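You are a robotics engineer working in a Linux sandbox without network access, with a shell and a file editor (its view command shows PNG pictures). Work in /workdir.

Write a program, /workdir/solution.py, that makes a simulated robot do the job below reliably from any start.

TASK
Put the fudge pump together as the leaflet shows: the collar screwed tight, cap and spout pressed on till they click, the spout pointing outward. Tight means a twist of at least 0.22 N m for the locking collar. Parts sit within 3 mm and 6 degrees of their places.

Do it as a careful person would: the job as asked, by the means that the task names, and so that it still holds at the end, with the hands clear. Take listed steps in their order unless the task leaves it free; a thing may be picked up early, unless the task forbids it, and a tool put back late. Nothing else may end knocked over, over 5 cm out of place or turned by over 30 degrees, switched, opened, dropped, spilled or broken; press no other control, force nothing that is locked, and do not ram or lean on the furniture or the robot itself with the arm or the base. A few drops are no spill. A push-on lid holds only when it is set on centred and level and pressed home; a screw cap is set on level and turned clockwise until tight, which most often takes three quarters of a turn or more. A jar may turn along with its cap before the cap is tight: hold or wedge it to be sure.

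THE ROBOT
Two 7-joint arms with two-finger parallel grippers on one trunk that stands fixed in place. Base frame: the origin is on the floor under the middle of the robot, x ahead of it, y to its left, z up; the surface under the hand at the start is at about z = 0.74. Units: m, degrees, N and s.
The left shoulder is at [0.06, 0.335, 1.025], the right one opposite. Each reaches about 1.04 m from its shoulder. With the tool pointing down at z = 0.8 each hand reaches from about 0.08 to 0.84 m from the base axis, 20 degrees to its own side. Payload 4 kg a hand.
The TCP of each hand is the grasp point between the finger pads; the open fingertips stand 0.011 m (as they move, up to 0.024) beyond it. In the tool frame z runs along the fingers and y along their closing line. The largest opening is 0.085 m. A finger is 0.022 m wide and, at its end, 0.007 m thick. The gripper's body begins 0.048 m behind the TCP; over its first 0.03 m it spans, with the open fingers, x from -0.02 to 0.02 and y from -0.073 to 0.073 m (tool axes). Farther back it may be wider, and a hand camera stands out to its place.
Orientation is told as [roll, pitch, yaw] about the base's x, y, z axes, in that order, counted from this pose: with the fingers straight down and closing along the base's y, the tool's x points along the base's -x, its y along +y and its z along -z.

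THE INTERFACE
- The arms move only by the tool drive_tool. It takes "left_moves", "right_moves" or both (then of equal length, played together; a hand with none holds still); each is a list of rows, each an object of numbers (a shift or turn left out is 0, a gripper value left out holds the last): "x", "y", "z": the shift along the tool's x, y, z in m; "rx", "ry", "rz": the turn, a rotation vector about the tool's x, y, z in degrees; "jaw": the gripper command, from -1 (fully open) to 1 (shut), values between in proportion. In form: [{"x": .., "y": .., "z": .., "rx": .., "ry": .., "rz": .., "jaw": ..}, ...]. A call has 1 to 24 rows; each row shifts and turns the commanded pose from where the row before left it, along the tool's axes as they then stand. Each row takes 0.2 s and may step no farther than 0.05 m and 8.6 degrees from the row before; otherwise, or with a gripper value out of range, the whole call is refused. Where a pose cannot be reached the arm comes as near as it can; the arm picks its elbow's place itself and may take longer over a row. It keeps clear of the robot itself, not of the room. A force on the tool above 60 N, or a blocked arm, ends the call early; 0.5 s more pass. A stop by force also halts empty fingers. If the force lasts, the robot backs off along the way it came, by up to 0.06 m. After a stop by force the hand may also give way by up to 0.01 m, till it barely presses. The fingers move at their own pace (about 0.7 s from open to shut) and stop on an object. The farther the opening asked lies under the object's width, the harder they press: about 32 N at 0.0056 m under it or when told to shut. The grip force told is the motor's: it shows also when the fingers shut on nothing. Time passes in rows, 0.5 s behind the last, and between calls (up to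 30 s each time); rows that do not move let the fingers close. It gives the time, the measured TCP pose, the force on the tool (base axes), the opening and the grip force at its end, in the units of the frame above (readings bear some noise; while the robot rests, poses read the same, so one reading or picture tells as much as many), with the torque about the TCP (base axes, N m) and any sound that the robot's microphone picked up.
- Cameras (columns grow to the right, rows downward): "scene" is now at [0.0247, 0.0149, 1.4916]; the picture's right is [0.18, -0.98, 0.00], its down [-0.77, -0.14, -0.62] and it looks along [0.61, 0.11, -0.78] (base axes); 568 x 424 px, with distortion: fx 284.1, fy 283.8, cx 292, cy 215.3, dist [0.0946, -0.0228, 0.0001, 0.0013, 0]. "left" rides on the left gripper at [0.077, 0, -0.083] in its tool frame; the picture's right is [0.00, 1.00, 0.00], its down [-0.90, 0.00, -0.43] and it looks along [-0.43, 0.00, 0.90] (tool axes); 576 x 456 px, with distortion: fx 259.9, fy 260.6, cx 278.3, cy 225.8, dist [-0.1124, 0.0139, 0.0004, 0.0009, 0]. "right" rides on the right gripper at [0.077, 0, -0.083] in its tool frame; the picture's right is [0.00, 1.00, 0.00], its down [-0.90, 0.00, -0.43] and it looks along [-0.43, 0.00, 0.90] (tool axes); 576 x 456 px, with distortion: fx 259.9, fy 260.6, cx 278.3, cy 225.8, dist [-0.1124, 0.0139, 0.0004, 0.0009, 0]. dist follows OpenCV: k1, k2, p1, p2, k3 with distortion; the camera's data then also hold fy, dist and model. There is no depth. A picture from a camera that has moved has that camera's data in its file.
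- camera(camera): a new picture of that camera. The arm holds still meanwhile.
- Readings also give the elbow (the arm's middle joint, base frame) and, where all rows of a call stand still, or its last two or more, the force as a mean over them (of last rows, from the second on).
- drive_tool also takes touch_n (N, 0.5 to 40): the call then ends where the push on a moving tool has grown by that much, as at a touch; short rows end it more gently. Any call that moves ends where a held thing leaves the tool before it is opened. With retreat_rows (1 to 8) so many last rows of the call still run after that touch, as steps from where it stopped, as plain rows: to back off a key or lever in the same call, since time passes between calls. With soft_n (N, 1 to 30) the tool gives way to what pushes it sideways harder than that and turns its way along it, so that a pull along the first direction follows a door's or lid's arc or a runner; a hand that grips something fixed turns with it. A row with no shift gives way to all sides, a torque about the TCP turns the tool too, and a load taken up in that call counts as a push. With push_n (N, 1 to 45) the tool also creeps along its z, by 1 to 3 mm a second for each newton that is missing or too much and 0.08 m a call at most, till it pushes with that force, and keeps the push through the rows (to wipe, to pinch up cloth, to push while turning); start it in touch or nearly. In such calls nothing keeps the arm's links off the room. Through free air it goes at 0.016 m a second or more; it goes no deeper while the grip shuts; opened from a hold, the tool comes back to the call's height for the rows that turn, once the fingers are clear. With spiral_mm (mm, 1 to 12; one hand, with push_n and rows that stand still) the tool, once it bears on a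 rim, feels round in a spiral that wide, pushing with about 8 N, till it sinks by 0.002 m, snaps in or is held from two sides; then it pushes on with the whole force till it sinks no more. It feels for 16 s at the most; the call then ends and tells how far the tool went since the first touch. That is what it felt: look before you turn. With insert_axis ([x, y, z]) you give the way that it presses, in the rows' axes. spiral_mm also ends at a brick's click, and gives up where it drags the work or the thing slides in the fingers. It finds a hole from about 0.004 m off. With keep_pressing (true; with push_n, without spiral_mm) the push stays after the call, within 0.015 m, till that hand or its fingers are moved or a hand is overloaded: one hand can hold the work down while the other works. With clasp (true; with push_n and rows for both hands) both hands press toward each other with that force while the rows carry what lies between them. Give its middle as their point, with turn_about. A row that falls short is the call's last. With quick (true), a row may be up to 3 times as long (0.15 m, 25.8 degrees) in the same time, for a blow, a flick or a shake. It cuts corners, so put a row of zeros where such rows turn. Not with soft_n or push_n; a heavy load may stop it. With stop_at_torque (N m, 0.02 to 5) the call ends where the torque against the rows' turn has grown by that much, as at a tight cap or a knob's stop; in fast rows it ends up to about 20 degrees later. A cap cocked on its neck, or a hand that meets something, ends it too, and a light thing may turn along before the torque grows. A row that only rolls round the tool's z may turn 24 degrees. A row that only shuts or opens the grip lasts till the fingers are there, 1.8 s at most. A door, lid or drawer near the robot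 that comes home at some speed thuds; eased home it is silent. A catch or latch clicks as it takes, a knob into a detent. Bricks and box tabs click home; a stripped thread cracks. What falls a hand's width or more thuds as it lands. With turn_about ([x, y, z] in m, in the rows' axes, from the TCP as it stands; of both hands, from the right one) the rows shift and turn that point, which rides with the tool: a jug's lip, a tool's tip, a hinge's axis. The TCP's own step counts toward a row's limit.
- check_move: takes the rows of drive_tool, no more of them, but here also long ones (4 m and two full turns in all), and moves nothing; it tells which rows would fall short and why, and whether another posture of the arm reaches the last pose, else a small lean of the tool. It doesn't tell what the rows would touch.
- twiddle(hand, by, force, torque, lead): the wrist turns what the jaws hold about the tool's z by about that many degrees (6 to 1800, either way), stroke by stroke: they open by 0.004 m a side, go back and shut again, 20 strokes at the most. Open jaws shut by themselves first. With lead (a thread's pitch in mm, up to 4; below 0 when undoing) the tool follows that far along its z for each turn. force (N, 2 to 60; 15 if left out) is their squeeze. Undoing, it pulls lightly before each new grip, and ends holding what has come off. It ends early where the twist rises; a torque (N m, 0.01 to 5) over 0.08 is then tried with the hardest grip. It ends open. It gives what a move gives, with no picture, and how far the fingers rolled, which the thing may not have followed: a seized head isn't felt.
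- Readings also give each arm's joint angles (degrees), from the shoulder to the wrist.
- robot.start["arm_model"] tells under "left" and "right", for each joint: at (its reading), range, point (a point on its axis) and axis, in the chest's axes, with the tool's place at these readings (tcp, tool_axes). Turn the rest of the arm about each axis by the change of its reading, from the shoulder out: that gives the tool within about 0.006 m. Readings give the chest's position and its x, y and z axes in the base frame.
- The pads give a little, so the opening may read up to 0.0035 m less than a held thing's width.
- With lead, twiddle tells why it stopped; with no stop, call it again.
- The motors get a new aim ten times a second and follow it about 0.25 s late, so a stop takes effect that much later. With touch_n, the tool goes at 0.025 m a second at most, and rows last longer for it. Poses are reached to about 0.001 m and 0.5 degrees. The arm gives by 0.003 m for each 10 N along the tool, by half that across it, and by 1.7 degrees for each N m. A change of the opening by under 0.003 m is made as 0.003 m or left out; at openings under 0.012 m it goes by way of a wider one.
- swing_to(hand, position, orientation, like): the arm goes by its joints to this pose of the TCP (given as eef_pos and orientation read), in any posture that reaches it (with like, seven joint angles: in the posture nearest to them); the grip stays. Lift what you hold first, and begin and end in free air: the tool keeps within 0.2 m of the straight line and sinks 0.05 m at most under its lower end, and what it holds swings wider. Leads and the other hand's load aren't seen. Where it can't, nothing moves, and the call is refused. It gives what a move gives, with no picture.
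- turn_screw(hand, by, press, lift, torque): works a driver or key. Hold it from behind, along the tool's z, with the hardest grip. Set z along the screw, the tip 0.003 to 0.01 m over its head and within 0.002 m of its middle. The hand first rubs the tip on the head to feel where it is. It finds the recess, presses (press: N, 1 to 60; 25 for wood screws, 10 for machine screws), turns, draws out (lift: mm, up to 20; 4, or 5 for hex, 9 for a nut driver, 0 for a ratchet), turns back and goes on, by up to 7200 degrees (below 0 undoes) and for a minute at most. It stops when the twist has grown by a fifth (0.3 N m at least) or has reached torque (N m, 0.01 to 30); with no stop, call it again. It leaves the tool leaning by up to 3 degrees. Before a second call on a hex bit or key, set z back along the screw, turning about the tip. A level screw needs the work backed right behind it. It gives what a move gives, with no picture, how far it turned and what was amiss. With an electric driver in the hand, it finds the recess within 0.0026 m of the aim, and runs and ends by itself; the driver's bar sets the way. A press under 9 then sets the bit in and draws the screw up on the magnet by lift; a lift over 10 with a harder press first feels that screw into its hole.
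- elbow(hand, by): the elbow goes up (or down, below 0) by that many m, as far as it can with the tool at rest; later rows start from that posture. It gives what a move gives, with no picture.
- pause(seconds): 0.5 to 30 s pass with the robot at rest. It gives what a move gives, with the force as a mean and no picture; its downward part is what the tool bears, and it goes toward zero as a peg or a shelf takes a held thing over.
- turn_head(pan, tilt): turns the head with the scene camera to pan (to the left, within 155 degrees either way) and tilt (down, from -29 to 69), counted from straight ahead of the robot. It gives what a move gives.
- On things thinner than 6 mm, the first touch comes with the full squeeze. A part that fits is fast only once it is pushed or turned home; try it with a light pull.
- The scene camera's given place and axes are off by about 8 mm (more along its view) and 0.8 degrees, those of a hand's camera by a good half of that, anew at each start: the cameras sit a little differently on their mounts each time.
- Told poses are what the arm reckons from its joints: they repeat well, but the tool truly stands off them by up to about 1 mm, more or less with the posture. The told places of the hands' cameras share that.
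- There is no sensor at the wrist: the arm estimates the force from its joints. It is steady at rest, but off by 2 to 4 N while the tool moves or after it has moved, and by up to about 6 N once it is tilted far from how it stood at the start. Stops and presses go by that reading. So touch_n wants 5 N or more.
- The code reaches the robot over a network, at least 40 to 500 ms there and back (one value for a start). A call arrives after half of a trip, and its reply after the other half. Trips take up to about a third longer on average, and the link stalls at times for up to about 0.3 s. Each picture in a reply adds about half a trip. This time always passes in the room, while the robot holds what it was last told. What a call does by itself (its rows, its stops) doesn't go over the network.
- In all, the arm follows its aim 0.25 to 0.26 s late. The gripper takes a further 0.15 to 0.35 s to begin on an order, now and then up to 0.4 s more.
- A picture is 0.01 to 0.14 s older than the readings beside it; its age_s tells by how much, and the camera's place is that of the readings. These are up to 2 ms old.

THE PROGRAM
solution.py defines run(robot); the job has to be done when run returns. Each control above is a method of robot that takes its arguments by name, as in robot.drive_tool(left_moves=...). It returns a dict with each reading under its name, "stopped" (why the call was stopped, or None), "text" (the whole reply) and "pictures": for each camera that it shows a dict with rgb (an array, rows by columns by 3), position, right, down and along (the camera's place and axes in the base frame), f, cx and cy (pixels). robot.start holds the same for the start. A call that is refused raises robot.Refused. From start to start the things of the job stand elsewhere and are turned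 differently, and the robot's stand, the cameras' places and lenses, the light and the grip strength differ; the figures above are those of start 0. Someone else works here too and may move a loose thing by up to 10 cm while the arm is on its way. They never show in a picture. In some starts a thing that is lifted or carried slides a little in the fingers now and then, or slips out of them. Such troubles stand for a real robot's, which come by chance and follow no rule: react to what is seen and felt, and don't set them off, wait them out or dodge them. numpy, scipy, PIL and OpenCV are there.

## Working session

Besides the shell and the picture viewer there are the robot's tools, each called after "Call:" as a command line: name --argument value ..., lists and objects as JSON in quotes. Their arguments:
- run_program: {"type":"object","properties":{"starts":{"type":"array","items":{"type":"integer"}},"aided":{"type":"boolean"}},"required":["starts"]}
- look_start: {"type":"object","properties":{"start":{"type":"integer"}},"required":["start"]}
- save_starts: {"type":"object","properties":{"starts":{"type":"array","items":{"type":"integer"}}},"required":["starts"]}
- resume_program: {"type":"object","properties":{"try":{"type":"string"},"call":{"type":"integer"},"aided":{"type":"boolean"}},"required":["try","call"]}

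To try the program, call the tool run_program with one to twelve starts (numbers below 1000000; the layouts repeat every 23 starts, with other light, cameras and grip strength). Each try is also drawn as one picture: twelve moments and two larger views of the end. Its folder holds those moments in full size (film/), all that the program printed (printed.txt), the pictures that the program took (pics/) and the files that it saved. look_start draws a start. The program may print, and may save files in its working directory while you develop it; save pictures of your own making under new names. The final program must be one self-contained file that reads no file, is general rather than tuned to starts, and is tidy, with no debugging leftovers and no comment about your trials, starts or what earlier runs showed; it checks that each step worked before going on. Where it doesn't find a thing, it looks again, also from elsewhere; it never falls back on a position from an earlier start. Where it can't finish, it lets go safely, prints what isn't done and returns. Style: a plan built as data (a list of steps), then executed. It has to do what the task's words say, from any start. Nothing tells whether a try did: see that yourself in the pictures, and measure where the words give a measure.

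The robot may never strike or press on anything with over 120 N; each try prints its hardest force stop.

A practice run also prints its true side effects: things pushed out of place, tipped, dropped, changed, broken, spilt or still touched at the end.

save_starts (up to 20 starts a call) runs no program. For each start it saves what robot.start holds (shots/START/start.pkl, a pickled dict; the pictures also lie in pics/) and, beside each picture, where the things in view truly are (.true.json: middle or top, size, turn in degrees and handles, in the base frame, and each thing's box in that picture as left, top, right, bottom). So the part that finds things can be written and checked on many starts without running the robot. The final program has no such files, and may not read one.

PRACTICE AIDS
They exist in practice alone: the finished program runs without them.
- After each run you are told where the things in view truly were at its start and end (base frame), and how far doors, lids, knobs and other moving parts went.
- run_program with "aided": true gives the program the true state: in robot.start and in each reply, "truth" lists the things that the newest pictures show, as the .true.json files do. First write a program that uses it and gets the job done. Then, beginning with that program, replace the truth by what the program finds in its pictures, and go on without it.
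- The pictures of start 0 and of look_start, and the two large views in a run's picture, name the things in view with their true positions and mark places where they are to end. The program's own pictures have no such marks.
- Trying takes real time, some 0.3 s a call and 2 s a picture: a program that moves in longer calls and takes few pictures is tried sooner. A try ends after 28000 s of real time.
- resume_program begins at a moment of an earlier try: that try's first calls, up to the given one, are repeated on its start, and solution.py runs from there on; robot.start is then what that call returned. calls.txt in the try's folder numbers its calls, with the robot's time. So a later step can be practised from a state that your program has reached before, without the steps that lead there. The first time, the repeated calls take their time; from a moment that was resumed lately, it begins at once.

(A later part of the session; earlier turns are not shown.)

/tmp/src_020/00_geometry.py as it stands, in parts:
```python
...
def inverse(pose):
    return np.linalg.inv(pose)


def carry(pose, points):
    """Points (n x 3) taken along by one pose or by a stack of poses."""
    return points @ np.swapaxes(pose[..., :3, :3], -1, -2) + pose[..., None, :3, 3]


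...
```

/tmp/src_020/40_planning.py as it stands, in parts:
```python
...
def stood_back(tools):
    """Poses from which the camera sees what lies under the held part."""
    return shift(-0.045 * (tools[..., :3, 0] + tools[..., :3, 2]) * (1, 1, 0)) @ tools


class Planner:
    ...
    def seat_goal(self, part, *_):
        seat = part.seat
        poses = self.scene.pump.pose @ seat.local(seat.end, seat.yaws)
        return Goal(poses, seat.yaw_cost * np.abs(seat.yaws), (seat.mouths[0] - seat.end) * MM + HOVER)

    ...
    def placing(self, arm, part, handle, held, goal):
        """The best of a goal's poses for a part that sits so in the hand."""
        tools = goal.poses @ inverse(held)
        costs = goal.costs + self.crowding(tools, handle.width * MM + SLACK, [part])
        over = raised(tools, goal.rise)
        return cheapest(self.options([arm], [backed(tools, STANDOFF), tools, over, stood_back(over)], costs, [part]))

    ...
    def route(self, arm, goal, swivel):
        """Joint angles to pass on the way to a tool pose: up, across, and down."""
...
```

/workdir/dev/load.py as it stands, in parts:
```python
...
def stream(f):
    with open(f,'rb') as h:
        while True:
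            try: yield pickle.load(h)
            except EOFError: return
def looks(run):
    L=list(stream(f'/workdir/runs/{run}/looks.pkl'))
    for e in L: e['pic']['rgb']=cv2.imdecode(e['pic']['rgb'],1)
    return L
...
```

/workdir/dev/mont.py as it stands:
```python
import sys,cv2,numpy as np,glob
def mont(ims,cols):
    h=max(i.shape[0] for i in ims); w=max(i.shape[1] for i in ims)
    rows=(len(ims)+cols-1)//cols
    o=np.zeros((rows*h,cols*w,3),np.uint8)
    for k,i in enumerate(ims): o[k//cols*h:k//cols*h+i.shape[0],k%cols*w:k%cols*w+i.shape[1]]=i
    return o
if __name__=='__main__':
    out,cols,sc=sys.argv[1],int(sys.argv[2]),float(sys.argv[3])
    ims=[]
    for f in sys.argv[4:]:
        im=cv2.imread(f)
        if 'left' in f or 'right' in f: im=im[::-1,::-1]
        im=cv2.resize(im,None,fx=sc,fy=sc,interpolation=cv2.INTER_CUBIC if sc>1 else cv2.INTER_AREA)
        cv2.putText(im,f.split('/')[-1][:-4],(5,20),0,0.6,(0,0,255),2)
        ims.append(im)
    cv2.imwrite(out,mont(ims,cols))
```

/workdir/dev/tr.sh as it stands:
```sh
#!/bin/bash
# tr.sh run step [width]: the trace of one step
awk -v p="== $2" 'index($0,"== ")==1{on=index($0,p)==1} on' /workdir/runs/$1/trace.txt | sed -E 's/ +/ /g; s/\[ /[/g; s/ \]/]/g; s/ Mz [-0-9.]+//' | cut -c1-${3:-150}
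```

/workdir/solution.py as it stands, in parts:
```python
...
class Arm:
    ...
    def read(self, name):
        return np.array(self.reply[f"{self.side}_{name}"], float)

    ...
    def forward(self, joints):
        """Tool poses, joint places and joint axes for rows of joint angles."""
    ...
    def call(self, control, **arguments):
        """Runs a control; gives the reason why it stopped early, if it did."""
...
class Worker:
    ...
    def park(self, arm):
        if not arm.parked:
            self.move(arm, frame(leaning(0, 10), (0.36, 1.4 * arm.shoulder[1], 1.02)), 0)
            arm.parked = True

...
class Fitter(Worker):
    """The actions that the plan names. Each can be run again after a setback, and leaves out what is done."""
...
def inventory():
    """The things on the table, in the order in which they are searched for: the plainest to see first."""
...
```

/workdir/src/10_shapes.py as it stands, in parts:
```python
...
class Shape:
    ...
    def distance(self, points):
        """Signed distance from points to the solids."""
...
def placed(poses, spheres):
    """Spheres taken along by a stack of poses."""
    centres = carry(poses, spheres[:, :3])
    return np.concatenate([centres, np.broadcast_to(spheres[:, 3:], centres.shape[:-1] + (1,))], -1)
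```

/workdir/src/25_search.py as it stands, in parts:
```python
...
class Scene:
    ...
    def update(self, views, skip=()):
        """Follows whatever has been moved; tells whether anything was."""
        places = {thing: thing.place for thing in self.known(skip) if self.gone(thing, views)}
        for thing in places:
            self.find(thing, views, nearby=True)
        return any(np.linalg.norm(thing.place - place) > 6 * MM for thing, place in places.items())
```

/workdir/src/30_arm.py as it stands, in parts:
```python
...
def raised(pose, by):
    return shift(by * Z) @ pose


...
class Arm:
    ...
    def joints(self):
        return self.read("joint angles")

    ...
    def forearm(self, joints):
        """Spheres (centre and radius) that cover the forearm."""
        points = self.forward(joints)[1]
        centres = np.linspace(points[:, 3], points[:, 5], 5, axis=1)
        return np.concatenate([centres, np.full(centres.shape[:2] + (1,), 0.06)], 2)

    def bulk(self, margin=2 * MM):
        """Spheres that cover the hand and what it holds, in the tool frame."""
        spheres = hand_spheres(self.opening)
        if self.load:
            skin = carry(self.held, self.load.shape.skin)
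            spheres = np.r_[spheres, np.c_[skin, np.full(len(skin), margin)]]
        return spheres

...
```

View /workdir/pics/c6.png

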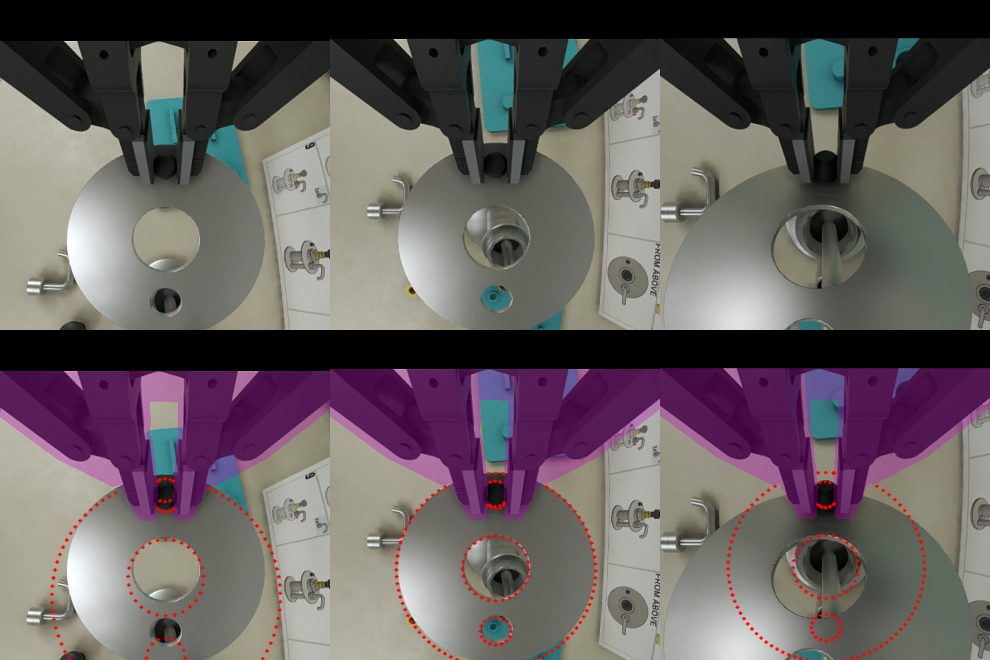

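```bash
cd /workdir && dev/tr.sh 021_start35 "put the plunger" 150 | grep -v picture | head -70; echo; grep -B6 -A3 "REFUSED" runs/021_start30/trace.txt | cut -c1-170
```

```text
== put the plunger in 343
 344 t581 r swing [545.1 -319.7 981.2] F [-0.6 -1.5 1.1] w 85.3 [1 19 1 96 -4 52 17]
 345 t583 r swing [359.6 -468.6 1020.4] F [0.8 0.1 -0.2] w 85.3 [-20 -1 9 114 -6 59 32]
 347 t587 l swing [651.1 123.2 894.5] F [-3.7 -2.4 2.2] w 85.3 [20 40 1 79 2 46 -8]
 351 t592 l swing [682.6 260.7 895.] F [-3.3 -1.7 0.4] w 85.3 [5 40 0 78 -2 46 9]
 355 t598 l swing [629.4 217.4 897.6] F [-1.1 -3. 1.9] w 85.3 [15 32 15 99 -39 34 46]
 356 t601 l swing [592.9 280.9 917.9] F [-2.1 -2.8 2.] w 85.3 [26 24 32 119 -78 21 84]
 searched plunger 3v 0.04 score 0.53 err [-0.2 -0.3 1.] tilt 96.5/96 0.4s
 searched plunger 3v 0.28 score 0.53 err [-0.2 -0.3 1.] tilt 96.5/96 0.6s
 refit plunger err [-0.2 -0.3 0.4] tilt 95.8/96 
 picking plunger aside=False left cost 7.4 swivel 0 w 11.5 lean 105 bearing -1 0.6s
 360 t608 l swing [702.8 134.7 924.4] F [-2.2 0.2 1.1] w 85.3 [21 40 21 83 -50 43 52]
 361 t611 l swing [751. 99.9 900.] F [-3. -1.1 -0.8] w 85.3 [16 56 10 47 -24 66 20]
 362 t613 l swing [803.5 178.3 892.5] F [-2.4 -1.7 0.1] w 85.3 [12 72 4 11 -2 89 -10]
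 363 t615 l swing [804. 177.9 822.1] F [-0.7 0.4 1.5] w 85.3 [12 71 0 24 2 75 -11]
 365 t618 l drive 1 jaw [804. 178. 822.] F [-0.9 0. 1.] w 24.1 
 refit plunger err [-0.1 -0.4 0.1] tilt 95.4/96 
 369 t622 l drive 2 [808.9 177.6 791.5] F [-1. -2.1 1.8] w 23.5 
 371 t625 l drive 6 {'touch_n': 8} [811.8 178.1 767.2] F [-1.3 -1.8 1.4] w 23.5 
 373 t627 l drive 1 [812.5 178.3 767.1] F [-2.4 -1.3 2.1] w 23.5 
 375 t630 l drive 1 jaw [813. 177.6 767.9] F [-2.8 -1.2 2.1] w 11.6 
 377 t632 l drive 4 [813.6 177.5 797.7] F [-0.2 0.1 -0.7] w 11.6 
 379 t636 l swing [754.5 190. 1000.9] F [0.2 -1.8 0.1] w 11.6 [12 55 0 27 2 88 -11]
 380 t639 l swing [668.8 206.2 950.3] F [-1.1 -1.7 0.5] w 11.6 [29 56 1 46 34 91 -54]
 381 t642 l swing [645.7 160.7 1013.7] F [-3.9 -2.2 0.] w 11.6 [44 57 -1 65 70 96 -98]
 SETBACK swing_to was refused: it found no way there; nothing moved
 REFUSED swing_to was refused: it found no way there; nothing moved
 SETBACK swing_to was refused: it found no way there; nothing moved
 REFUSED swing_to was refused: it found no way there; nothing moved
 386 t652 l swing [534.6 154.9 922.6] F [-3. -0.8 -0.3] w 11.6 [37 44 -1 74 31 82 12]
 387 t659 l swing [452.5 38.3 939.3] F [-2.2 -0.3 0.3] w 11.6 [30 33 -3 83 -6 69 120]
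 388 t660 l swing [451.9 37.7 807.3] F [-0.9 -0.3 1.2] w 11.6 [32 43 1 92 -12 50 126]
 sight_load plunger err [-0.8 0.3 0.3] tilt 95.5/96 like 0.25 held [-104.3 -0. -6.8] 104.6 
 392 t665 l drive 3 [407.8 12.2 808.2] F [-1. -0.3 -0.8] w 11.6 
 394 t670 l drive 15 {'touch_n': 7} [407. 12. 768.1] F [-1. 0.8 2.] w 11.6 stopped in row 15 (left): TOUCH 
 396 t672 l drive 1 jaw [407. 12.1 768.1] F [-1. 0.6 1.8] w 23.5 
 398 t675 l drive 5 [412.7 15.2 812.5] F [-0.9 -0.8 1.] w 23.5 
 400 t678 l swing [413.4 15.4 906.7] F [-0.9 0.4 0.4] w 23.5 [36 32 -1 90 -8 61 117]
 401 t686 l swing [440.3 7.7 906.9] F [-1.1 -2.6 0.8] w 23.5 [42 25 0 105 4 36 -12]
 402 t687 l swing [440.3 8. 894.9] F [-3.2 -1. 2.5] w 23.5 [42 26 0 106 4 34 -12]
 404 t690 l drive 1 jaw [440.5 7.9 895.] F [-3.2 -1. 2.5] w 85.3 
 408 t695 l swing [517.1 125.7 895.2] F [-1.4 -2.8 0.3] w 85.3 [22 26 -1 105 -4 34 14]
 412 t700 l swing [477.9 67.1 1010.] F [-2.2 -1. 0.7] w 85.3 [32 17 0 95 0 53 1]
 searched plunger 3v 0.04 score 0.45 err [-1.5 2.6 -1.5] tilt 96.1/96 0.3s
 searched plunger 3v 0.28 score 0.45 err [-1.5 2.6 -1.5] tilt 96.1/96 0.7s
 refit plunger err [-1.8 3.1 -1.7] tilt 96.5/96 
 picking plunger aside=False right cost 8.5 swivel -35 w 11.5 lean 90 bearing -154 0.5s
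 416 t706 l swing [471.9 308.2 1019.5] F [-1.7 -0.8 -0.7] w 85.3 [2 8 2 104 -4 56 17]
 417 t709 l swing [359.7 469. 1020.] F [-0.6 -2.8 0.1] w 85.3 [-15 -2 15 114 -5 59 32]
 419 t716 r swing [413.5 22.8 893.6] F [-0.1 -1.2 1.5] w 85.3 [23 36 -36 95 29 52 136]
 420 t718 r swing [413.1 22.8 821.6] F [0.6 -0.5 1.] w 85.3 [24 43 -36 99 39 45 127]
 422 t721 r drive 1 jaw [413.1 23. 822.] F [-0.5 -1. 1.1] w 23.1 
 refit plunger err [-1.9 2.8 -1.2] tilt 95.8/96 
 426 t725 r drive 2 [416.7 23.3 792.3] F [-1.1 -1.2 1.1] w 23.1 
 428 t727 r drive 1 [417.2 24.2 792.6] F [-0.5 -1. 0.2] w 23.1 
 430 t730 r drive 5 {'touch_n': 8} [418.5 25.7 768.5] F [-0.5 -1.9 0.1] w 23.1 
 432 t733 r drive 1 jaw [418.5 25.9 768.7] F [0.4 -1.9 0.9] w 11.6 
 434 t736 r drive 4 [418.3 25.6 799.4] F [0.7 -0.6 -1.3] w 11.6 
 436 t739 r swing [418.1 25.8 1003.] F [-0.2 -0.4 0.1] w 11.6 [23 29 -36 82 21 70 144]
 437 t742 r swing [371.2 7.4 965.5] F [-0.7 -1.7 -0.1] w 11.6 [14 37 -24 83 -17 76 142]
 438 t745 r swing [448.2 26.6 1010.2] F [-0.8 -2.7 1.5] w 11.6 [4 44 -12 85 -55 82 140]
 439 t748 r swing [641.7 -65. 1057.9] F [-0.4 -3.2 2.5] w 11.6 [-4 51 0 86 -92 88 137]
 440 t749 r swing [641.8 -64.3 955.7] F [-1.3 -2.5 2.7] w 11.6 [-5 62 -1 85 -92 88 147]
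 sight_load plunger err [0.3 1.8 -0.3] tilt 1.3/0 like 0.27 held [-86.4 -0. 22.4] 88.7 
 refit body err [-0.2 -0.3 0.] tilt 0.0/0 yaw 0.1 
 444 t753 r drive 3 [647.4 -20.2 952.1] F [0.4 -3.4 3.8] w 11.6 
 446 t755 r drive 1 [647.7 -19.6 952.8] F [-2. -2.4 2.] w 11.6 
 448 t758 r drive 1 [646.7 -19.8 951.1] F [-2.1 -3.9 2.6] w 11.6 
 sight_load plunger err [0.1 1.8 -0.1] tilt 0.6/2 like 0.26 held [-86.3 -0.1 23.6] 88.0 
 452 t761 r drive 1 [647.3 -19.3 947.1] F [-1.7 -2.7 3.6] w 11.6 

  956 t1457 r drive 2   [ 790.3 -278.9  799.2] F [-1.   0.4 -1.1] Mz -0.06 w 41.1   
  958 t1460 r drive 6  {'touch_n': 8} [ 796.4 -265.6  779.1] F [-2.2 -1.  -1.3] Mz 0.02 w 41.1   
  960 t1463 r drive 1 jaw  [ 796.6 -265.5  778.9] F [-2.2 -1.  -1.3] Mz 0.10 w 28.6   
  962 t1465 r drive 4   [ 796.2 -265.1  808.6] F [-1.6 -0.6 -2.8] Mz 0.05 w 27.9   
  964 t1468 r swing    [ 796.1 -265.5  951.6] F [ 0.4  0.  -3.3] Mz -0.10 w 27.9   [  -8   59    3   37  -38   77 -157]
 SETBACK swing_to was refused: it found no way there; nothing moved
  REFUSED swing_to was refused: it found no way there; nothing moved
  967 t1478 r swing    [ 730.4 -108.3  929.7] F [ 0.1 -0.4 -3.7] Mz 0.10 w 27.9   [ -4  62   1  54 -63  78 -12]
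  968 t1486 r swing    [694.5 -15.3 938.3] F [ 0.6  0.2 -6.3] Mz 0.15 w 27.9   [ -1  65  -3  70 -87  78 134]
  969 t1487 r swing    [695.6 -15.1 884.6] F [-0.2 -1.4 -5.7] Mz 0.15 w 27.9   [  1  71   0  68 -90  80 138]
```

```bash
cd /workdir && grep -n -i "force" runs/021_start27/trace.txt | cut -c1-220 | head; cat runs/021_start27/printed.txt | tail; ls runs/021_start27
```

```text
605:  797 t1332 l drive 5  {'push_n': 30, 'T': [(118.0, 0.861), (-92.0, 0.798)]} [654.4  48.3 886.7] F [-1.8 -2.4 -1.1] Mz -0.27 w 38.4 stopped in row 5 (left): the force on the tool passed its limit at 60 N (the reading
put the plunger in: the plunger stopped 42.7 mm short of its seat
put the plunger in: the plunger stopped 42.0 mm short of its seat
screw the collar on tight: something has been moved
The pump is put together.
calls.txt
film
film.png
looks.pkl
pics
printed.txt
solution.py
states.pkl
trace.txt
```

```bash
cd /workdir && sed -n 560,640p runs/021_start27/trace.txt | sed -E 's/ +/ /g; s/\[ /[/g; s/ \]/]/g' | cut -c1-260
```

```text
 736 t1225 l drive 1 jaw [652.8 49. 887.4] F [1.1 0. -0.4] Mz -0.10 w 62.7 
 739 picture
 refit body err [0.8 -0.9 0.2] tilt 0.0/0 yaw -1.1 
 740 t1232 l drive 20 [652.8 48.7 889.6] F [2.4 -2.5 -1.4] Mz -0.17 w 62.7 
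 742 t1235 l drive 1 jaw [652.8 48.8 890.] F [3.1 -2.3 -1.5] Mz -0.21 w 38.8 
 744 t1238 l drive 5 {'push_n': 30, 'T': [(118.0, 0.863), (-91.0, 0.798)]} [652.8 48.7 889.6] F [-8.3 3.4 27.9] Mz -0.25 w 38.8 
 745 t1245 l drive 24 {'push_n': 30, 'stop_at_torque': 0.28, 'T': [(33.0, 0.863), (-91.0, 0.798)]} [652.4 47.8 887.9] F [-2.2 0.4 1.1] Mz -0.23 w 38.8 stopped in row 18 (left): TORQUE 
 746 t1247 l drive 5 {'push_n': 30, 'T': [(33.0, 0.863), (-91.0, 0.798)]} [652.4 47.7 887.8] F [-8.2 5. 28.2] Mz -0.18 w 38.8 
 747 t1248 l drive 1 {'push_n': 30, 'T': [(29.0, 0.863), (-91.0, 0.798)]} [652.4 47.7 887.8] F [-6.8 5.1 29.4] Mz -0.06 w 38.8 
 748 t1249 l drive 1 {'push_n': 30, 'T': [(25.0, 0.863), (-91.0, 0.798)]} [652.3 47.7 887.8] F [-7.1 4.1 29.3] Mz -0.10 w 38.8 
 749 t1250 l drive 1 {'push_n': 30, 'T': [(21.0, 0.863), (-91.0, 0.798)]} [652.3 47.7 887.8] F [-8. 4.1 29.6] Mz -0.10 w 38.8 
 750 t1251 l drive 5 {'push_n': 30, 'stop_at_torque': 0.28, 'T': [(-2.0, 0.862), (-91.0, 0.798)]} [652. 48. 887.6] F [-8.2 2.7 29.4] Mz -0.08 w 38.8 
 wind False idle -0.13 
 751 t1252 l drive 1 [652. 48. 887.6] F [-2.2 -0.6 8.5] Mz -0.11 w 38.8 
 753 t1255 l drive 1 [652. 48. 887.6] F [-1.1 -1.4 2.8] Mz -0.13 w 38.8 
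 755 t1258 l drive 1 [652. 48. 887.7] F [0.6 -3. 0.1] Mz -0.15 w 38.8 
 above 0.0 
 757 t1261 l drive 1 jaw [652.7 48.5 889.3] F [1.6 -0.8 0.1] Mz -0.01 w 62.7 
 760 picture
 refit body err [0.3 -1.1 0.1] tilt 0.0/0 yaw -1.3 
 761 t1269 l drive 21 [652.5 48.4 889.2] F [0.5 -1.6 -1.6] Mz -0.14 w 62.7 
 763 t1271 l drive 1 [653.4 48.9 889.3] F [0.4 -1.5 -1.5] Mz -0.13 w 62.7 
 765 t1275 l drive 1 jaw [653.1 48.4 889.4] F [0.6 -1.1 0.9] Mz -0.20 w 38.4 
 767 t1278 l drive 5 {'push_n': 30, 'T': [(-2.0, 0.862), (-91.0, 0.798)]} [653.6 48.6 887.8] F [-7.7 2.9 26.4] Mz -0.22 w 38.4 
 768 t1283 l drive 24 {'push_n': 30, 'stop_at_torque': 0.28, 'T': [(-122.0, 0.862), (-91.0, 0.798)]} [652.6 48.3 887.3] F [-9.4 4.2 30.1] Mz -0.09 w 38.8 
 wind False idle -0.12 
 769 t1284 l drive 1 [652.7 48.3 887.3] F [-3.4 0.4 7.5] Mz -0.18 w 38.8 
 771 t1287 l drive 1 [652.7 48.4 887.3] F [-1.3 -0.7 -0.2] Mz -0.25 w 38.8 
 773 t1289 l drive 1 jaw [653.3 48.7 886.8] F [1.4 -2.1 -1.7] Mz -0.17 w 62.7 
 776 picture
 refit body err [0.4 -1.2 0.2] tilt 0.0/0 yaw -1.3 
 777 t1297 l drive 20 [653.8 48.4 888.8] F [0.7 -1.7 -0.4] Mz -0.08 w 62.7 
 779 t1301 l drive 1 jaw [653.8 48.4 888.8] F [0.8 -1.7 -0.7] Mz -0.09 w 38.8 
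 781 t1304 l drive 5 {'push_n': 30, 'T': [(-122.0, 0.862), (-91.0, 0.798)]} [654.1 48.4 887.3] F [-8.9 3.5 27.1] Mz -0.13 w 38.4 
 782 t1309 l drive 24 {'push_n': 30, 'stop_at_torque': 0.28, 'T': [(118.0, 0.861), (-91.0, 0.798)]} [652.6 47.8 886.4] F [-10.2 6.1 31.2] Mz 0.02 w 38.4 
 wind False idle -0.12 
 783 t1310 l drive 1 [652.9 47.9 886.5] F [-4.7 1.5 7.5] Mz -0.11 w 38.4 
 785 t1313 l drive 1 [653.6 47.8 886.8] F [-1.5 0.3 1.7] Mz -0.12 w 38.4 
 787 t1315 l drive 1 [653.9 47.8 886.9] F [-0.7 -0.5 -0.3] Mz -0.13 w 38.4 
 above 0.1 
 789 t1318 l drive 1 jaw [654.8 49.1 888.3] F [1.8 -1.2 0.] Mz -0.11 w 62.7 
 792 picture
 refit body err [1.1 -0.9 0.2] tilt 0.0/0 yaw -0.6 
 793 t1325 l drive 20 [654. 48.7 888.1] F [1. -0.7 -2.1] Mz -0.29 w 62.7 
 795 t1329 l drive 1 jaw [654.1 48.9 888.] F [0.8 -0.7 -2.3] Mz -0.31 w 38.8 
 797 t1332 l drive 5 {'push_n': 30, 'T': [(118.0, 0.861), (-92.0, 0.798)]} [654.4 48.3 886.7] F [-1.8 -2.4 -1.1] Mz -0.27 w 38.4 stopped in row 5 (left): the force on the tool passed its limit at 60 N (the readings are 
 798 t1334 l drive 24 {'push_n': 30, 'stop_at_torque': 0.28, 'T': [(104.0, 0.861), (-92.0, 0.798)]} [654.3 48.1 886.6] F [-1.1 -1.4 2.2] Mz -0.19 w 38.4 stopped in row 4 (left): TORQUE 
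 799 t1336 l drive 5 {'push_n': 30, 'T': [(104.0, 0.861), (-92.0, 0.798)]} [654.4 48.1 886.6] F [-11.1 4.5 28.9] Mz -0.13 w 38.4 
 800 t1337 l drive 1 {'push_n': 30, 'T': [(101.0, 0.861), (-92.0, 0.798)]} [654.4 48. 886.6] F [-9.3 3.6 28.2] Mz 0.38 w 38.4 
 801 t1338 l drive 1 {'push_n': 30, 'T': [(97.0, 0.861), (-92.0, 0.798)]} [654.4 48. 886.6] F [-7.8 1.2 27.7] Mz 0.60 w 38.8 
 802 t1339 l drive 1 {'push_n': 30, 'T': [(95.0, 0.861), (-92.0, 0.798)]} [654.6 48. 886.6] F [-8.7 2.3 29.8] Mz 0.87 w 38.8 
 wind True idle -0.13 
 803 t1340 l drive 1 [654.8 48.1 886.6] F [-0.1 -1.5 6.] Mz 0.64 w 38.8 
 805 t1342 l drive 1 [654.9 48.2 886.6] F [0.6 -2. 0.6] Mz 0.38 w 38.8 
 807 t1345 l drive 1 jaw [655.1 48.2 886.4] F [1.2 0. 0.2] Mz -0.09 w 63.2 
 809 t1348 l drive 3 [655.2 48.4 912.] F [1.2 -2.4 -0.2] Mz -0.17 w 63.2 
 811 t1351 l swing [601. 74.4 929.8] F [0.3 -1.1 -0.5] Mz -0.19 w 63.2 [20 44 -10 62 7 73 14]
 812 t1353 l swing [576.4 9. 931.2] F [1.1 -1. -0.2] Mz -0.17 w 63.2 [32 36 0 80 3 49 -8]
 813 t1354 l swing [576.9 8.5 894.7] F [0.5 -0.9 -0.6] Mz -0.08 w 63.2 [32 38 0 83 3 44 -9]
 815 t1357 l drive 1 jaw [577. 8.7 894.5] F [0.3 -0.8 -0.6] Mz -0.02 w 85.2 
 818 picture
 819 t1362 l swing [637.3 135.2 894.7] F [0.5 -1. -2.3] Mz -0.08 w 85.2 [16 38 -2 83 -2 44 9]
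 822 picture
 823 t1367 l swing [673.4 118.2 1009.4] F [1.4 -3. 0.8] Mz -0.04 w 84.8 [18 38 -1 61 -2 66 8]
 826 picture
 refit body err [0. -1.7 0.6] tilt 0.0/0 yaw -0.7 
 sight_seat collar score 0.45 dz -0.9 yaw 0.0 err [-0.2 -1.3 -0.3] tilt 0.0/0 
== put the first ring on 826
 827 t1372 l swing [568.5 43.2 948.8] F [1.7 -1.8 0.2] Mz 0.02 w 85.2 [29 31 -1 84 2 49 -3]
 828 t1374 l swing [436.9 14. 894.5] F [0.1 -0.3 -0.7] Mz -0.06 w 84.8 [41 25 -1 107 5 33 -13]
 831 picture
 832 t1380 l swing [512.3 132.3 894.4] F [-0.1 -1.2 -1.2] Mz -0.13 w 84.8 [20 26 -2 106 -4 33 13]
 835 picture
 836 t1384 l swing [474.5 73.4 1009.9] F [0.8 -1. -0.9] Mz -0.26 w 85.2 [30 16 -1 96 0 52 1]
 839 picture
 searched first ring 3v 0.04 score 0.77 err [0.5 -1.2 0.] tilt 0.0/0 0.2s
 searched first ring 3v 0.28 score 0.77 err [0.5 -1.2 0.] tilt 0.0/0 0.2s
 refit first ring err [0.4 -1.1 -0.1] tilt 0.0/0 
 picking first ring aside=False left cost 1.4 swivel 0 w 25.7 lean 35 bearing -76 1.0s
 840 t1393 l swing [469. 60.6 942.1] F [-0.4 -2.8 -0.7] Mz -0.13 w 84.8 [21 23 0 103 -28 46 55]
 841 t1396 l swing [509.7 82.5 895.8] F [-1. -3. -1.7] Mz -0.01 w 85.2 [9 30 -2 109 -54 39 109]
```

```bash
cd /workdir && grep -n "swing_to" runs/021_start35/calls.txt | sed -n 1,3p | cut -c1-300; grep -n "^38[0-6]\b" runs/021_start35/calls.txt | cut -c1-400; sed -n 378,388p runs/021_start35/calls.txt | cut -c1-300
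```

```text
1:1 5.4 s swing_to
2:2 10.8 s swing_to
4:4 22.0 s swing_to
380:380 639.0 s swing_to
381:381 642.2 s swing_to
382:382 643.6 s pause
383:383 645.2 s pause
384:384 651.9 s swing_to
385:385 658.6 s swing_to
386:386 660.5 s swing_to
378 633.5 s pause
379 635.6 s swing_to
380 639.0 s swing_to
381 642.2 s swing_to
382 643.6 s pause
383 645.2 s pause
384 651.9 s swing_to
385 658.6 s swing_to
386 660.5 s swing_to
387 661.7 s pause
388 663.0 s pause
```

```bash
cd /workdir && python - <<'E'
import pickle,numpy as np
s=pickle.load(open('shots/0/start.pkl','rb'))
for h in('left','right'):
    m=s['arm_model'][h]; print(h,np.round(m['range'],1).tolist()); print(np.round(m['point'],3).tolist()); print(m['tcp'])
E
cat dev/p1.py | head -60; nproc; free -m
```

```text
left [[-175.0, 175.0], [-126.0, 126.0], [-175.0, 175.0], [2.0, 145.0], [-175.0, 175.0], [-117.0, 117.0], [-175.0, 175.0]]
[[0.06, 0.33, -0.128], [0.06, 0.335, 0.0], [0.17, 0.342, 0.179], [0.277, 0.338, 0.36], [0.439, 0.212, 0.322], [0.522, 0.15, 0.302], [0.522, 0.15, 0.135]]
[0.5226, 0.1497, -0.0072]
right [[-175.0, 175.0], [-126.0, 126.0], [-175.0, 175.0], [2.0, 145.0], [-175.0, 175.0], [-117.0, 117.0], [-175.0, 175.0]]
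[[0.06, -0.33, -0.128], [0.057, -0.334, 0.0], [0.15, -0.403, 0.176], [0.244, -0.462, 0.355], [0.399, -0.325, 0.323], [0.479, -0.258, 0.305], [0.479, -0.257, 0.138]]
[0.4787, -0.2562, -0.0043]
exec(open('/workdir/dev/load.py').read())
class R:
    class Refused(Exception): pass
def setarm(arm,joints,w=None):
    T=arm.forward(joints[None])[0][0]; h=arm.side
    arm.reply=dict(arm.reply); arm.reply.update({h+'_joint angles':joints,h+'_eef_pos':T[:3,3],h+'_orientation':Rotation.from_matrix(T[:3,:3]@arm.DOWN).as_euler('xyz',degrees=True)})
    if w is not None: arm.reply[h+'_gripper_width']=w
def go(job,arm,goal,swivel,tag):
    try: way=job.planner.route(arm,goal,swivel)
    except Setback as e: print('    ROUTE FAIL',tag,e); way=[arm.solve(goal[None],swivel)[0][0]]
    d=np.abs(np.diff(np.r_[[arm.joints],way],axis=0)).max(1).sum(); setarm(arm,way[-1]); return d
def jump(arm,goal,swivel,w=None): setarm(arm,arm.solve(goal[None],swivel)[0][0],w)
def desc(c,handle,pose):
    h=inverse(c.tool)@pose
    return f'{c.arm.side[0]} c{c.cost:.1f} sw{c.swivel} w{handle.width} lean {np.degrees(np.arctan2(h[0,2],-h[2,2])):.0f} brg {heading(c.tool[:3,0]+c.tool[:3,2]):.0f} tilt {180-tilt(c.tool):.0f}'
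def mk(n):
    r=R(); r.start=pickle.load(open(f'/workdir/shots/{n}/start.pkl','rb')); job=Fitter(r,inventory()); P=pickle.load(open(f'/workdir/dev/poses/{n}.pkl','rb'))
    for t in job.scene.things: t.pose=P['poses'][t.name]
    return job
def transfer(job,part,f,goalf,tag):
    pl=job.planner; c,handle,part.pose=f; arm=c.arm; tl=tilt(part.pose)
    deg=go(job,arm,backed(c.tool,STANDOFF+.01),c.swivel,'pre '+part.name); jump(arm,raised(c.tool,.03),c.swivel,handle.width*MM)
    arm.load,arm.handle,arm.held=part,handle,inverse(c.tool)@part.pose
    goal=goalf(part,handle,arm.held); p=pl.placing(arm,part,handle,arm.held,goal)
    if tag or c.cost+p.cost>(6 if tl>60 and part.name!='spout' else 4): print('  ',part.name,tag,desc(*f),f'ptilt {tl:.0f} | place c{p.cost:.1f} sw{p.swivel} brg {heading(p.tool[:3,0]+p.tool[:3,2]):.0f}',(goal.poses[p.index][:3,3],tilt(goal.poses[p.index]).round()) if tag else '')
    deg+=go(job,arm,stood_back(raised(goal.poses[p.index],goal.rise)@inverse(arm.held)),p.swivel,'carry '+part.name)
    part.pose=goal.poses[p.index]; arm.load=None; jump(arm,backed(part.pose@inverse(arm.held),STANDOFF),p.swivel,handle.width*MM+SLACK)
    return deg
def views(job,point,skip,n,st=False):
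    vs=job.planner.viewpoints(point,skip,n,st)
    if len(vs)<n or max(v.cost for v in vs)>4.5: print('    VIEWS',skip[0].name,[round(v.cost,1) for v in vs])
    return sum(go(job,v.arm,v.tool,v.swivel,'view '+skip[0].name) for v in vs)
def aside(job,part):
    f=job.planner.picking(part,True)
    if not f: print('  ',part.name,'CANNOT',part.place,tilt(part.pose)); return False
    transfer(job,part,f,job.planner.table_goal,'VIA'); return True
def whole(job):
    pl=job.planner; t0=time.time(); deg=0
    for what,name,actions in PLAN[1:]:
        if not name:
            job.inspect=lambda p:None; job.move_aside=lambda p:aside(job,p); job.make_room(); continue
        part=job.scene.named[name]
        if 'other' in what: part.seat=OUTLET_VALVE
        seat=part.seat
        for rounds in range(4):
            deg+=views(job,part.place,[part],3); f=pl.picking(part)
            if f: deg+=transfer(job,part,f,pl.seat_goal,''); break
            if not aside(job,part): break
        if 'tighten' in actions:
            handle=part.handles[0]; opening, yaws = handle.width * MM + 6 * MM, np.arange(0.0, 360, 15); stroke=120
            grip = backed(frame(leaning(0, 0), (handle.span[0] + 1) * MM * Z), fingertip(opening))
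            stations = [job.on_seat(part, seat.end, yaws - turned) @ grip for turned in (0, stroke / 2, stroke)]
            costs = pl.crowding(stations[0], opening, [part])
            c = cheapest(pl.options(job.arms, [raised(stations[0], 0.025), *stations], costs))
            if c.cost>2: print('  tighten',c.cost,np.isfinite(costs).sum())
        if name=='spout' and f:
            centre=job.on_seat(part,seat.end); off=wrapped(heading(part.pose[:3,0])-heading(centre[:3,0]))
            along, side, lean = np.array(list(product((7, 20, 32), (0, 180), (0, 15, 30, -15)))).T
            grips = backed(frame(leaning(side, lean), np.c_[along, 0 * along, 0 * along + 57] * MM), 0.013)
            for o in (off,0):
2
               total        used        free      shared  buff/cache   available
Mem:            3984         365        3335          13         513        3619
Swap:              0           0           0
```

```bash
cd /workdir && cat > dev/probe_swing.py <<'E'
import glob
s='\n\n\n'.join(open(f).read().strip('\n') for f in sorted(glob.glob('/workdir/src/*.py')))+'\n'
s+='''
np.set_printoptions(precision=0,suppress=True)
def run(robot):
    job=Fitter(robot,inventory()); L,R=job.arms
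    job.park(R)
    def go(a,j):
        j=np.array(j,float); t=a.forward(j[None])[0][0]
        angles = Rotation.from_matrix(t[:3, :3] @ a.DOWN).as_euler("xyz", degrees=True)
        fr=a.joints; t0=a.reply['time']
        try:
            a.call("swing_to", hand=a.side, position=t[:3, 3].tolist(), orientation=angles.tolist(), like=j.tolist())
            print('ok ',fr,j,a.joints-j,'%.1fs'%(a.reply['time']-t0))
        except Setback as e: print('REF',fr,j,t[:3,3]*1000,str(e)[20:])
    a=L
    for j6 in (78,96,108):
        b=[20,35,0,55,0,j6]
        for j7 in (0,-60,-110,-150,-163,160,-160,110,60): go(a,b+[j7])
    go(a,[30,50,0,50,30,90,-50]); go(a,[44,50,-1,65,70,96,-98])
    for j in ([44,50,-1,65,95,96,-140],[44,50,-1,65,105,100,-140],[50,55,0,80,100,100,-150],[60,55,0,85,105,105,-150],[44,50,-1,65,70,96,-98]): go(a,j)
'''
open('/workdir/solution.py','w').write(s)
E
python dev/probe_swing.py
```

```text
(no output)
```

Call:
run_program --starts '[35]' --aided true

```text
start 35: the program ran to its end; ended at 240 s after 37 calls; force stops 0; side effects: none; picture: runs/022_start35/film.png
truly, at the start (base frame, m): large valve ball middle [0.495, 0.003, 0.749], turned -13.0 degrees; pump spring middle [0.753, -0.073, 0.765], turned 79.0 degrees; pump plunger middle [0.768, 0.179, 0.752], turned -85.0 degrees; pump cover middle [0.65, 0.309, 0.762], turned -72.0 degrees; portion ring middle [0.466, -0.199, 0.747], turned 127.0 degrees; portion ring middle [0.497, -0.277, 0.747], turned -68.0 degrees; small valve ball middle [0.587, -0.405, 0.747], turned -132.0 degrees; locking collar middle [0.52, -0.068, 0.757], turned 60.0 degrees; plunger cap middle [0.645, -0.407, 0.757], turned -97.0 degrees; pump spout middle [0.674, -0.274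, 0.762], turned -26.0 degrees; large drying board middle [0.59, 0.228, 0.751], turned -90.0 degrees; pump body middle [0.65, -0.012, 0.798], turned -90.0 degrees; small drying board middle [0.65, -0.245, 0.772], turned -90.0 degrees; fudge pump leaflet middle [0.913, -0.028, 0.873], turned -98.0 degrees
truly, at the end (base frame, m): large valve ball middle [0.495, 0.003, 0.749], turned -13.0 degrees; pump spring middle [0.753, -0.073, 0.765], turned 79.0 degrees; pump plunger middle [0.768, 0.179, 0.752], turned -85.0 degrees; pump cover middle [0.65, 0.309, 0.762], turned -72.0 degrees; portion ring middle [0.466, -0.199, 0.747], turned 127.0 degrees; portion ring middle [0.497, -0.277, 0.747], turned -68.0 degrees; small valve ball middle [0.587, -0.405, 0.747], turned -132.0 degrees; locking collar middle [0.52, -0.068, 0.757], turned 60.0 degrees; plunger cap middle [0.645, -0.407, 0.757], turned -97.0 degrees; pump spout middle [0.674, -0.274, 0.762], turned -26.0 degrees; large drying board middle [0.59, 0.228, 0.751], turned -90.0 degrees; pump body middle [0.65, -0.012, 0.798], turned -90.0 degrees; fudge pump leaflet middle [0.913, -0.028, 0.873], turned -98.0 degrees
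 35.    2.   55.   -1.   96. -150.] [  20.   35.    0.   55.    0.   96. -163.] [ 1. -0.  2.  0. -1. -0.  1.] 1.6s
ok  [  21.   35.    2.   55.   -1.   96. -162.] [ 20.  35.   0.  55.   0.  96. 160.] [-0. -0. -1.  0.  1. -0. -0.] 17.1s
ok  [ 20.  35.  -1.  55.   1.  96. 160.] [  20.   35.    0.   55.    0.   96. -160.] [ 1.  0.  3. -0. -1.  0.  1.] 16.9s
ok  [  21.   35.    3.   55.   -1.   96. -159.] [ 20.  35.   0.  55.   0.  96. 110.] [-2. -0. -3.  0.  2. -0. -1.] 14.4s
ok  [ 18.  35.  -3.  55.   2.  96. 109.] [20. 35.  0. 55.  0. 96. 60.] [-0.  0. -1. -0.  0.  0. -0.] 3.5s
ok  [20. 35. -1. 55.  0. 96. 60.] [ 20.  35.   0.  55.   0. 108.   0.] [ 0. -0.  1.  0. -0. -0.  0.] 3.9s
ok  [ 20.  35.   1.  55.  -0. 108.   0.] [ 20.  35.   0.  55.   0. 108. -60.] [ 1.  0.  2. -0. -1.  0.  1.] 3.9s
ok  [ 21.  35.   2.  55.  -1. 108. -59.] [  20.   35.    0.   55.    0.  108. -110.] [ 1.  0.  2. -0. -1.  0.  1.] 3.5s
ok  [  21.   35.    2.   55.   -1.  108. -109.] [  20.   35.    0.   55.    0.  108. -150.] [ 1.  0.  1. -0. -1.  0.  0.] 2.9s
ok  [  21.   35.    1.   55.   -1.  108. -150.] [  20.   35.    0.   55.    0.  108. -163.] [ 1.  0.  1. -0. -0.  0.  0.] 1.6s
ok  [  21.   35.    1.   55.   -0.  108. -162.] [ 20.  35.   0.  55.   0. 108. 160.] [-2.  0. -4.  0.  2. -0. -2.] 17.1s
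ok  [ 18.  35.  -4.  55.   2. 108. 158.] [  20.   35.    0.   55.    0.  108. -160.] [ 1.  0.  2.  0. -1.  0.  1.] 16.9s
ok  [  21.   35.    2.   55.   -1.  108. -159.] [ 20.  35.   0.  55.   0. 108. 110.] [-0. -0. -1.  0.  1. -0. -1.] 14.4s
ok  [ 20.  35.  -1.  55.   1. 108. 109.] [ 20.  35.   0.  55.   0. 108.  60.] [ 1.  0.  2. -0. -1.  0.  1.] 3.5s
ok  [ 21.  35.   2.  55.  -1. 108.  61.] [ 30.  50.   0.  50.  30.  90. -50.] [ 1. -0.  3.  0. -2. -1.  1.] 6.4s
ok  [ 31.  50.   3.  50.  28.  89. -49.] [ 44.  50.  -1.  65.  70.  96. -98.] [ 0. -0.  0.  0. -0. -0.  0.] 3.4s
ok  [ 44.  50.  -1.  65.  70.  96. -98.] [  44.   50.   -1.   65.   95.   96. -140.] [ 1.  0.  2. -0. -2. -1.  0.] 3.0s
ok  [  45.   50.    1.   65.   94.   95. -140.] [  44.   50.   -1.   65.  105.  100. -140.] [ 1. -0.  2.  0. -1. -1. -0.] 1.4s
ok  [  45.   50.    1.   65.  104.   99. -140.] [  50.   55.    0.   80.  100.  100. -150.] [ 1.  0.  1.  0. -1. -1. -0.] 1.6s
ok  [  51.   55.    1.   80.   99.   99. -150.] [  60.   55.    0.   85.  105.  105. -150.] [ 1. -0.  2. -0. -1. -1.  0.] 1.5s
ok  [  61.   55.    2.   85.  104.  104. -150.] [ 44.  50.  -1.  65.  70.  96. -98.] [-0. -0. -1. -0.  0.  0.  0.] 3.6s
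```

```bash
cd /workdir && grep -c ok runs/022_start35/printed.txt; grep REF runs/022_start35/printed.txt; python - <<'E'
exec(open('/workdir/dev/load.py').read())
class R:
    class Refused(Exception): pass
def setarm(arm,joints,w=None):
    T=arm.forward(joints[None])[0][0]; h=arm.side
    arm.reply=dict(arm.reply); arm.reply.update({h+'_joint angles':joints,h+'_eef_pos':T[:3,3],h+'_orientation':Rotation.from_matrix(T[:3,:3]@arm.DOWN).as_euler('xyz',degrees=True)})
    if w is not None: arm.reply[h+'_gripper_width']=w
import os
for run,n,side,name,step,j,w in(('021_start35',12,'left','plunger','put the plunger',[12,71,0,24,2,75,-11],.0116),('021_start30',7,'right','spout','press the spout',[-8,59,3,37,-38,77,-157],.028)):
    r=R(); r.start=pickle.load(open(f'/workdir/shots/{n}/start.pkl','rb')); job=Fitter(r,inventory())
    st=[x for x in stream(f'/workdir/runs/{run}/states.pkl') if x['step'].startswith(step)][0]
    e=[e for e in looks(run) if e['load']==name][0]
    job.scene.things=[t for t in job.scene.things if t.name in st['poses']]
    for t in job.scene.things: t.pose=st['poses'][t.name]
    arm=job.arms[side=='right']; part=job.scene.named[name]; setarm(arm,np.array(j,float),w); arm.load=part; arm.handle=part.handles[0]; arm.held=e['held']
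    goal=job.planner.seat_goal(part); c=job.planner.placing(arm,part,arm.handle,arm.held,goal)
    way=job.planner.route(arm,stood_back(raised(goal.poses[c.index],goal.rise)@inverse(arm.held)),c.swivel)
    print(c.cost,c.swivel); print(np.array(way).round()); print(arm.forward(np.array(way))[0][:,:3,3])
E
```

```text
34
2.765865084620363 0
[[  12.   53.    0.   31.    2.   86.  -11.]
 [  60.   57.    0.   84.  103.   99. -141.]
 [  60.   70.    0.   80.  101.  101. -150.]]
[[ 0.75  0.19  1.  ]
 [ 0.6  -0.02  1.09]
 [ 0.6  -0.02  0.97]]
0.6149893012020725 0
[[  -8.   59.    3.   37.  -38.   77. -157.]
 [   1.   79.    0.   34.  -79.   94.  114.]
 [   1.   85.    0.   31.  -79.   94.  117.]]
[[ 0.8  -0.27  0.96]
 [ 0.71 -0.01  0.94]
 [ 0.71 -0.01  0.88]]
```

```bash
cd /workdir && cat > dev/sw1.py <<'E'
exec(open('/workdir/dev/load.py').read())
class R:
    class Refused(Exception): pass
def setarm(arm,joints,w=None):
    T=arm.forward(joints[None])[0][0]; h=arm.side
    arm.reply=dict(arm.reply); arm.reply.update({h+'_joint angles':joints,h+'_eef_pos':T[:3,3],h+'_orientation':Rotation.from_matrix(T[:3,:3]@arm.DOWN).as_euler('xyz',degrees=True)})
    if w is not None: arm.reply[h+'_gripper_width']=w
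for run,n,side,name,step,j,w,legs in(('021_start35',12,'left','plunger','put the plunger',[12,71,0,24,2,75,-11],.0116,[([44,57,-1,65,70,96,-98],[60,57,0,84,103,99,-141]),([29,56,1,46,34,91,-54],[44,57,-1,65,70,96,-98]),([12,55,0,27,2,88,-11],[29,56,1,46,34,91,-54])]),('021_start30',7,'right','spout','press the spout',[-8,59,3,37,-38,77,-157],.028,[([-8,59,3,37,-38,77,-157],[1,79,0,34,-79,94,114]),([-8,59,3,37,-38,77,-157],[-4,62,1,54,-63,78,-12]),([-4,62,1,54,-63,78,-12],[-1,65,-3,70,-87,78,134])])):
    r=R(); r.start=pickle.load(open(f'/workdir/shots/{n}/start.pkl','rb')); job=Fitter(r,inventory())
    st=[x for x in stream(f'/workdir/runs/{run}/states.pkl') if x['step'].startswith(step)][0]
    e=[e for e in looks(run) if e['load']==name][0]
    job.scene.things=[t for t in job.scene.things if t.name in st['poses']]
    for t in job.scene.things: t.pose=st['poses'][t.name]
    arm=job.arms[side=='right']; part=job.scene.named[name]; setarm(arm,np.array(j,float),w); arm.load=part; arm.handle=part.handles[0]; arm.held=e['held']
    lf=job.scene.named['leaflet']
    for a,b in legs:
        way=np.linspace(a,b,9); T,P,_=arm.forward(way)
        hand=placed(T,arm.bulk()); fa=arm.forearm(way)
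        d=lambda s:(lf.shape.distance(carry(inverse(lf.pose),s[...,:3].reshape(-1,3))).reshape(s.shape[:2])-s[...,3]).min(1)*1000
        line=np.linspace(T[0,:3,3],T[-1,:3,3],9)
        print(run,'hand',d(hand).round(),'fore',d(fa).round(),'off',(np.linalg.norm(T[:,:3,3]-line,axis=1)*1000).round().max(),'z',(T[:,2,3]*1000).round(),'wrist',P[-1,5],'elbow',P[-1,3])
E
python dev/sw1.py
```

```text
021_start35 hand [267. 274. 280. 275. 272. 269. 268. 269. 272.] fore [370. 381. 393. 406. 419. 432. 446. 460. 474.] off 20.0 z [1011. 1022. 1034. 1045. 1056. 1066. 1075. 1083. 1090.] wrist [ 0.33 -0.15  1.01] elbow [0.24 0.03 1.25]
021_start35 hand [212. 222. 232. 239. 244. 249. 255. 261. 267.] fore [316. 319. 324. 329. 335. 343. 351. 360. 370.] off 21.0 z [ 947.  950.  955.  962.  970.  979.  989. 1000. 1011.] wrist [ 0.5  -0.1   1.09] elbow [0.32 0.09 1.25]
021_start35 hand [176. 175. 177. 179. 184. 189. 196. 204. 212.] fore [356. 346. 337. 329. 323. 319. 316. 315. 316.] off 19.0 z [1005.  990.  977.  967.  958.  952.  948.  947.  947.] wrist [0.64 0.01 1.19] elbow [0.37 0.17 1.26]
021_start30 hand [171. 149. 137. 110. 118. 113. 128. 144. 154.] fore [391. 364. 339. 315. 293. 272. 252. 232. 214.] off 31.0 z [957. 945. 937. 931. 929. 928. 930. 933. 937.] wrist [ 0.76 -0.32  0.98] elbow [ 0.47 -0.33  1.11]
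021_start30 hand [171. 161. 154. 152. 145. 133. 128. 131. 142.] fore [391. 380. 369. 359. 350. 342. 334. 328. 321.] off 11.0 z [957. 950. 944. 939. 935. 933. 931. 930. 929.] wrist [ 0.71 -0.38  1.08] elbow [ 0.43 -0.36  1.22]
021_start30 hand [142. 147. 145. 150. 163. 172. 175. 178. 184.] fore [321. 315. 310. 305. 300. 296. 293. 290. 288.] off 9.0 z [929. 930. 931. 933. 934. 936. 937. 938. 939.] wrist [ 0.66 -0.32  0.98] elbow [ 0.44 -0.34  1.2 ]
```

```bash
cd /workdir && cat > dev/probe_swing.py <<'E'
import glob
s='\n\n\n'.join(open(f).read().strip('\n') for f in sorted(glob.glob('/workdir/src/*.py')))+'\n'
s+='''
np.set_printoptions(precision=0,suppress=True)
def run(robot):
    job=Fitter(robot,inventory()); L,R=job.arms
    def go(a,j):
        j=np.array(j,float); t=a.forward(j[None])[0][0]
        angles = Rotation.from_matrix(t[:3, :3] @ a.DOWN).as_euler("xyz", degrees=True)
        fr=a.joints; t0=a.reply['time']
        try:
            a.call("swing_to", hand=a.side, position=t[:3, 3].tolist(), orientation=angles.tolist(), like=j.tolist())
            print('ok ',fr,j,a.joints-j,'%.1fs'%(a.reply['time']-t0))
        except Setback as e: print('REF',fr,j,t[:3,3]*1000,str(e)[20:])
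    a=L
    A=np.array([44,57,-1,65,70,96,-98.]); B=np.array([60,57,0,84,103,99,-141.])
    for f in (1,.8,.6,.4,.2,.4,.6,.8,1): go(a,A+f*(B-A))
    go(a,[60,55,0,85,105,105,-150]); go(a,[60,70,0,80,101,101,-150])
'''
open('/workdir/solution.py','w').write(s)
E
python dev/probe_swing.py
```

```text
(no output)
```

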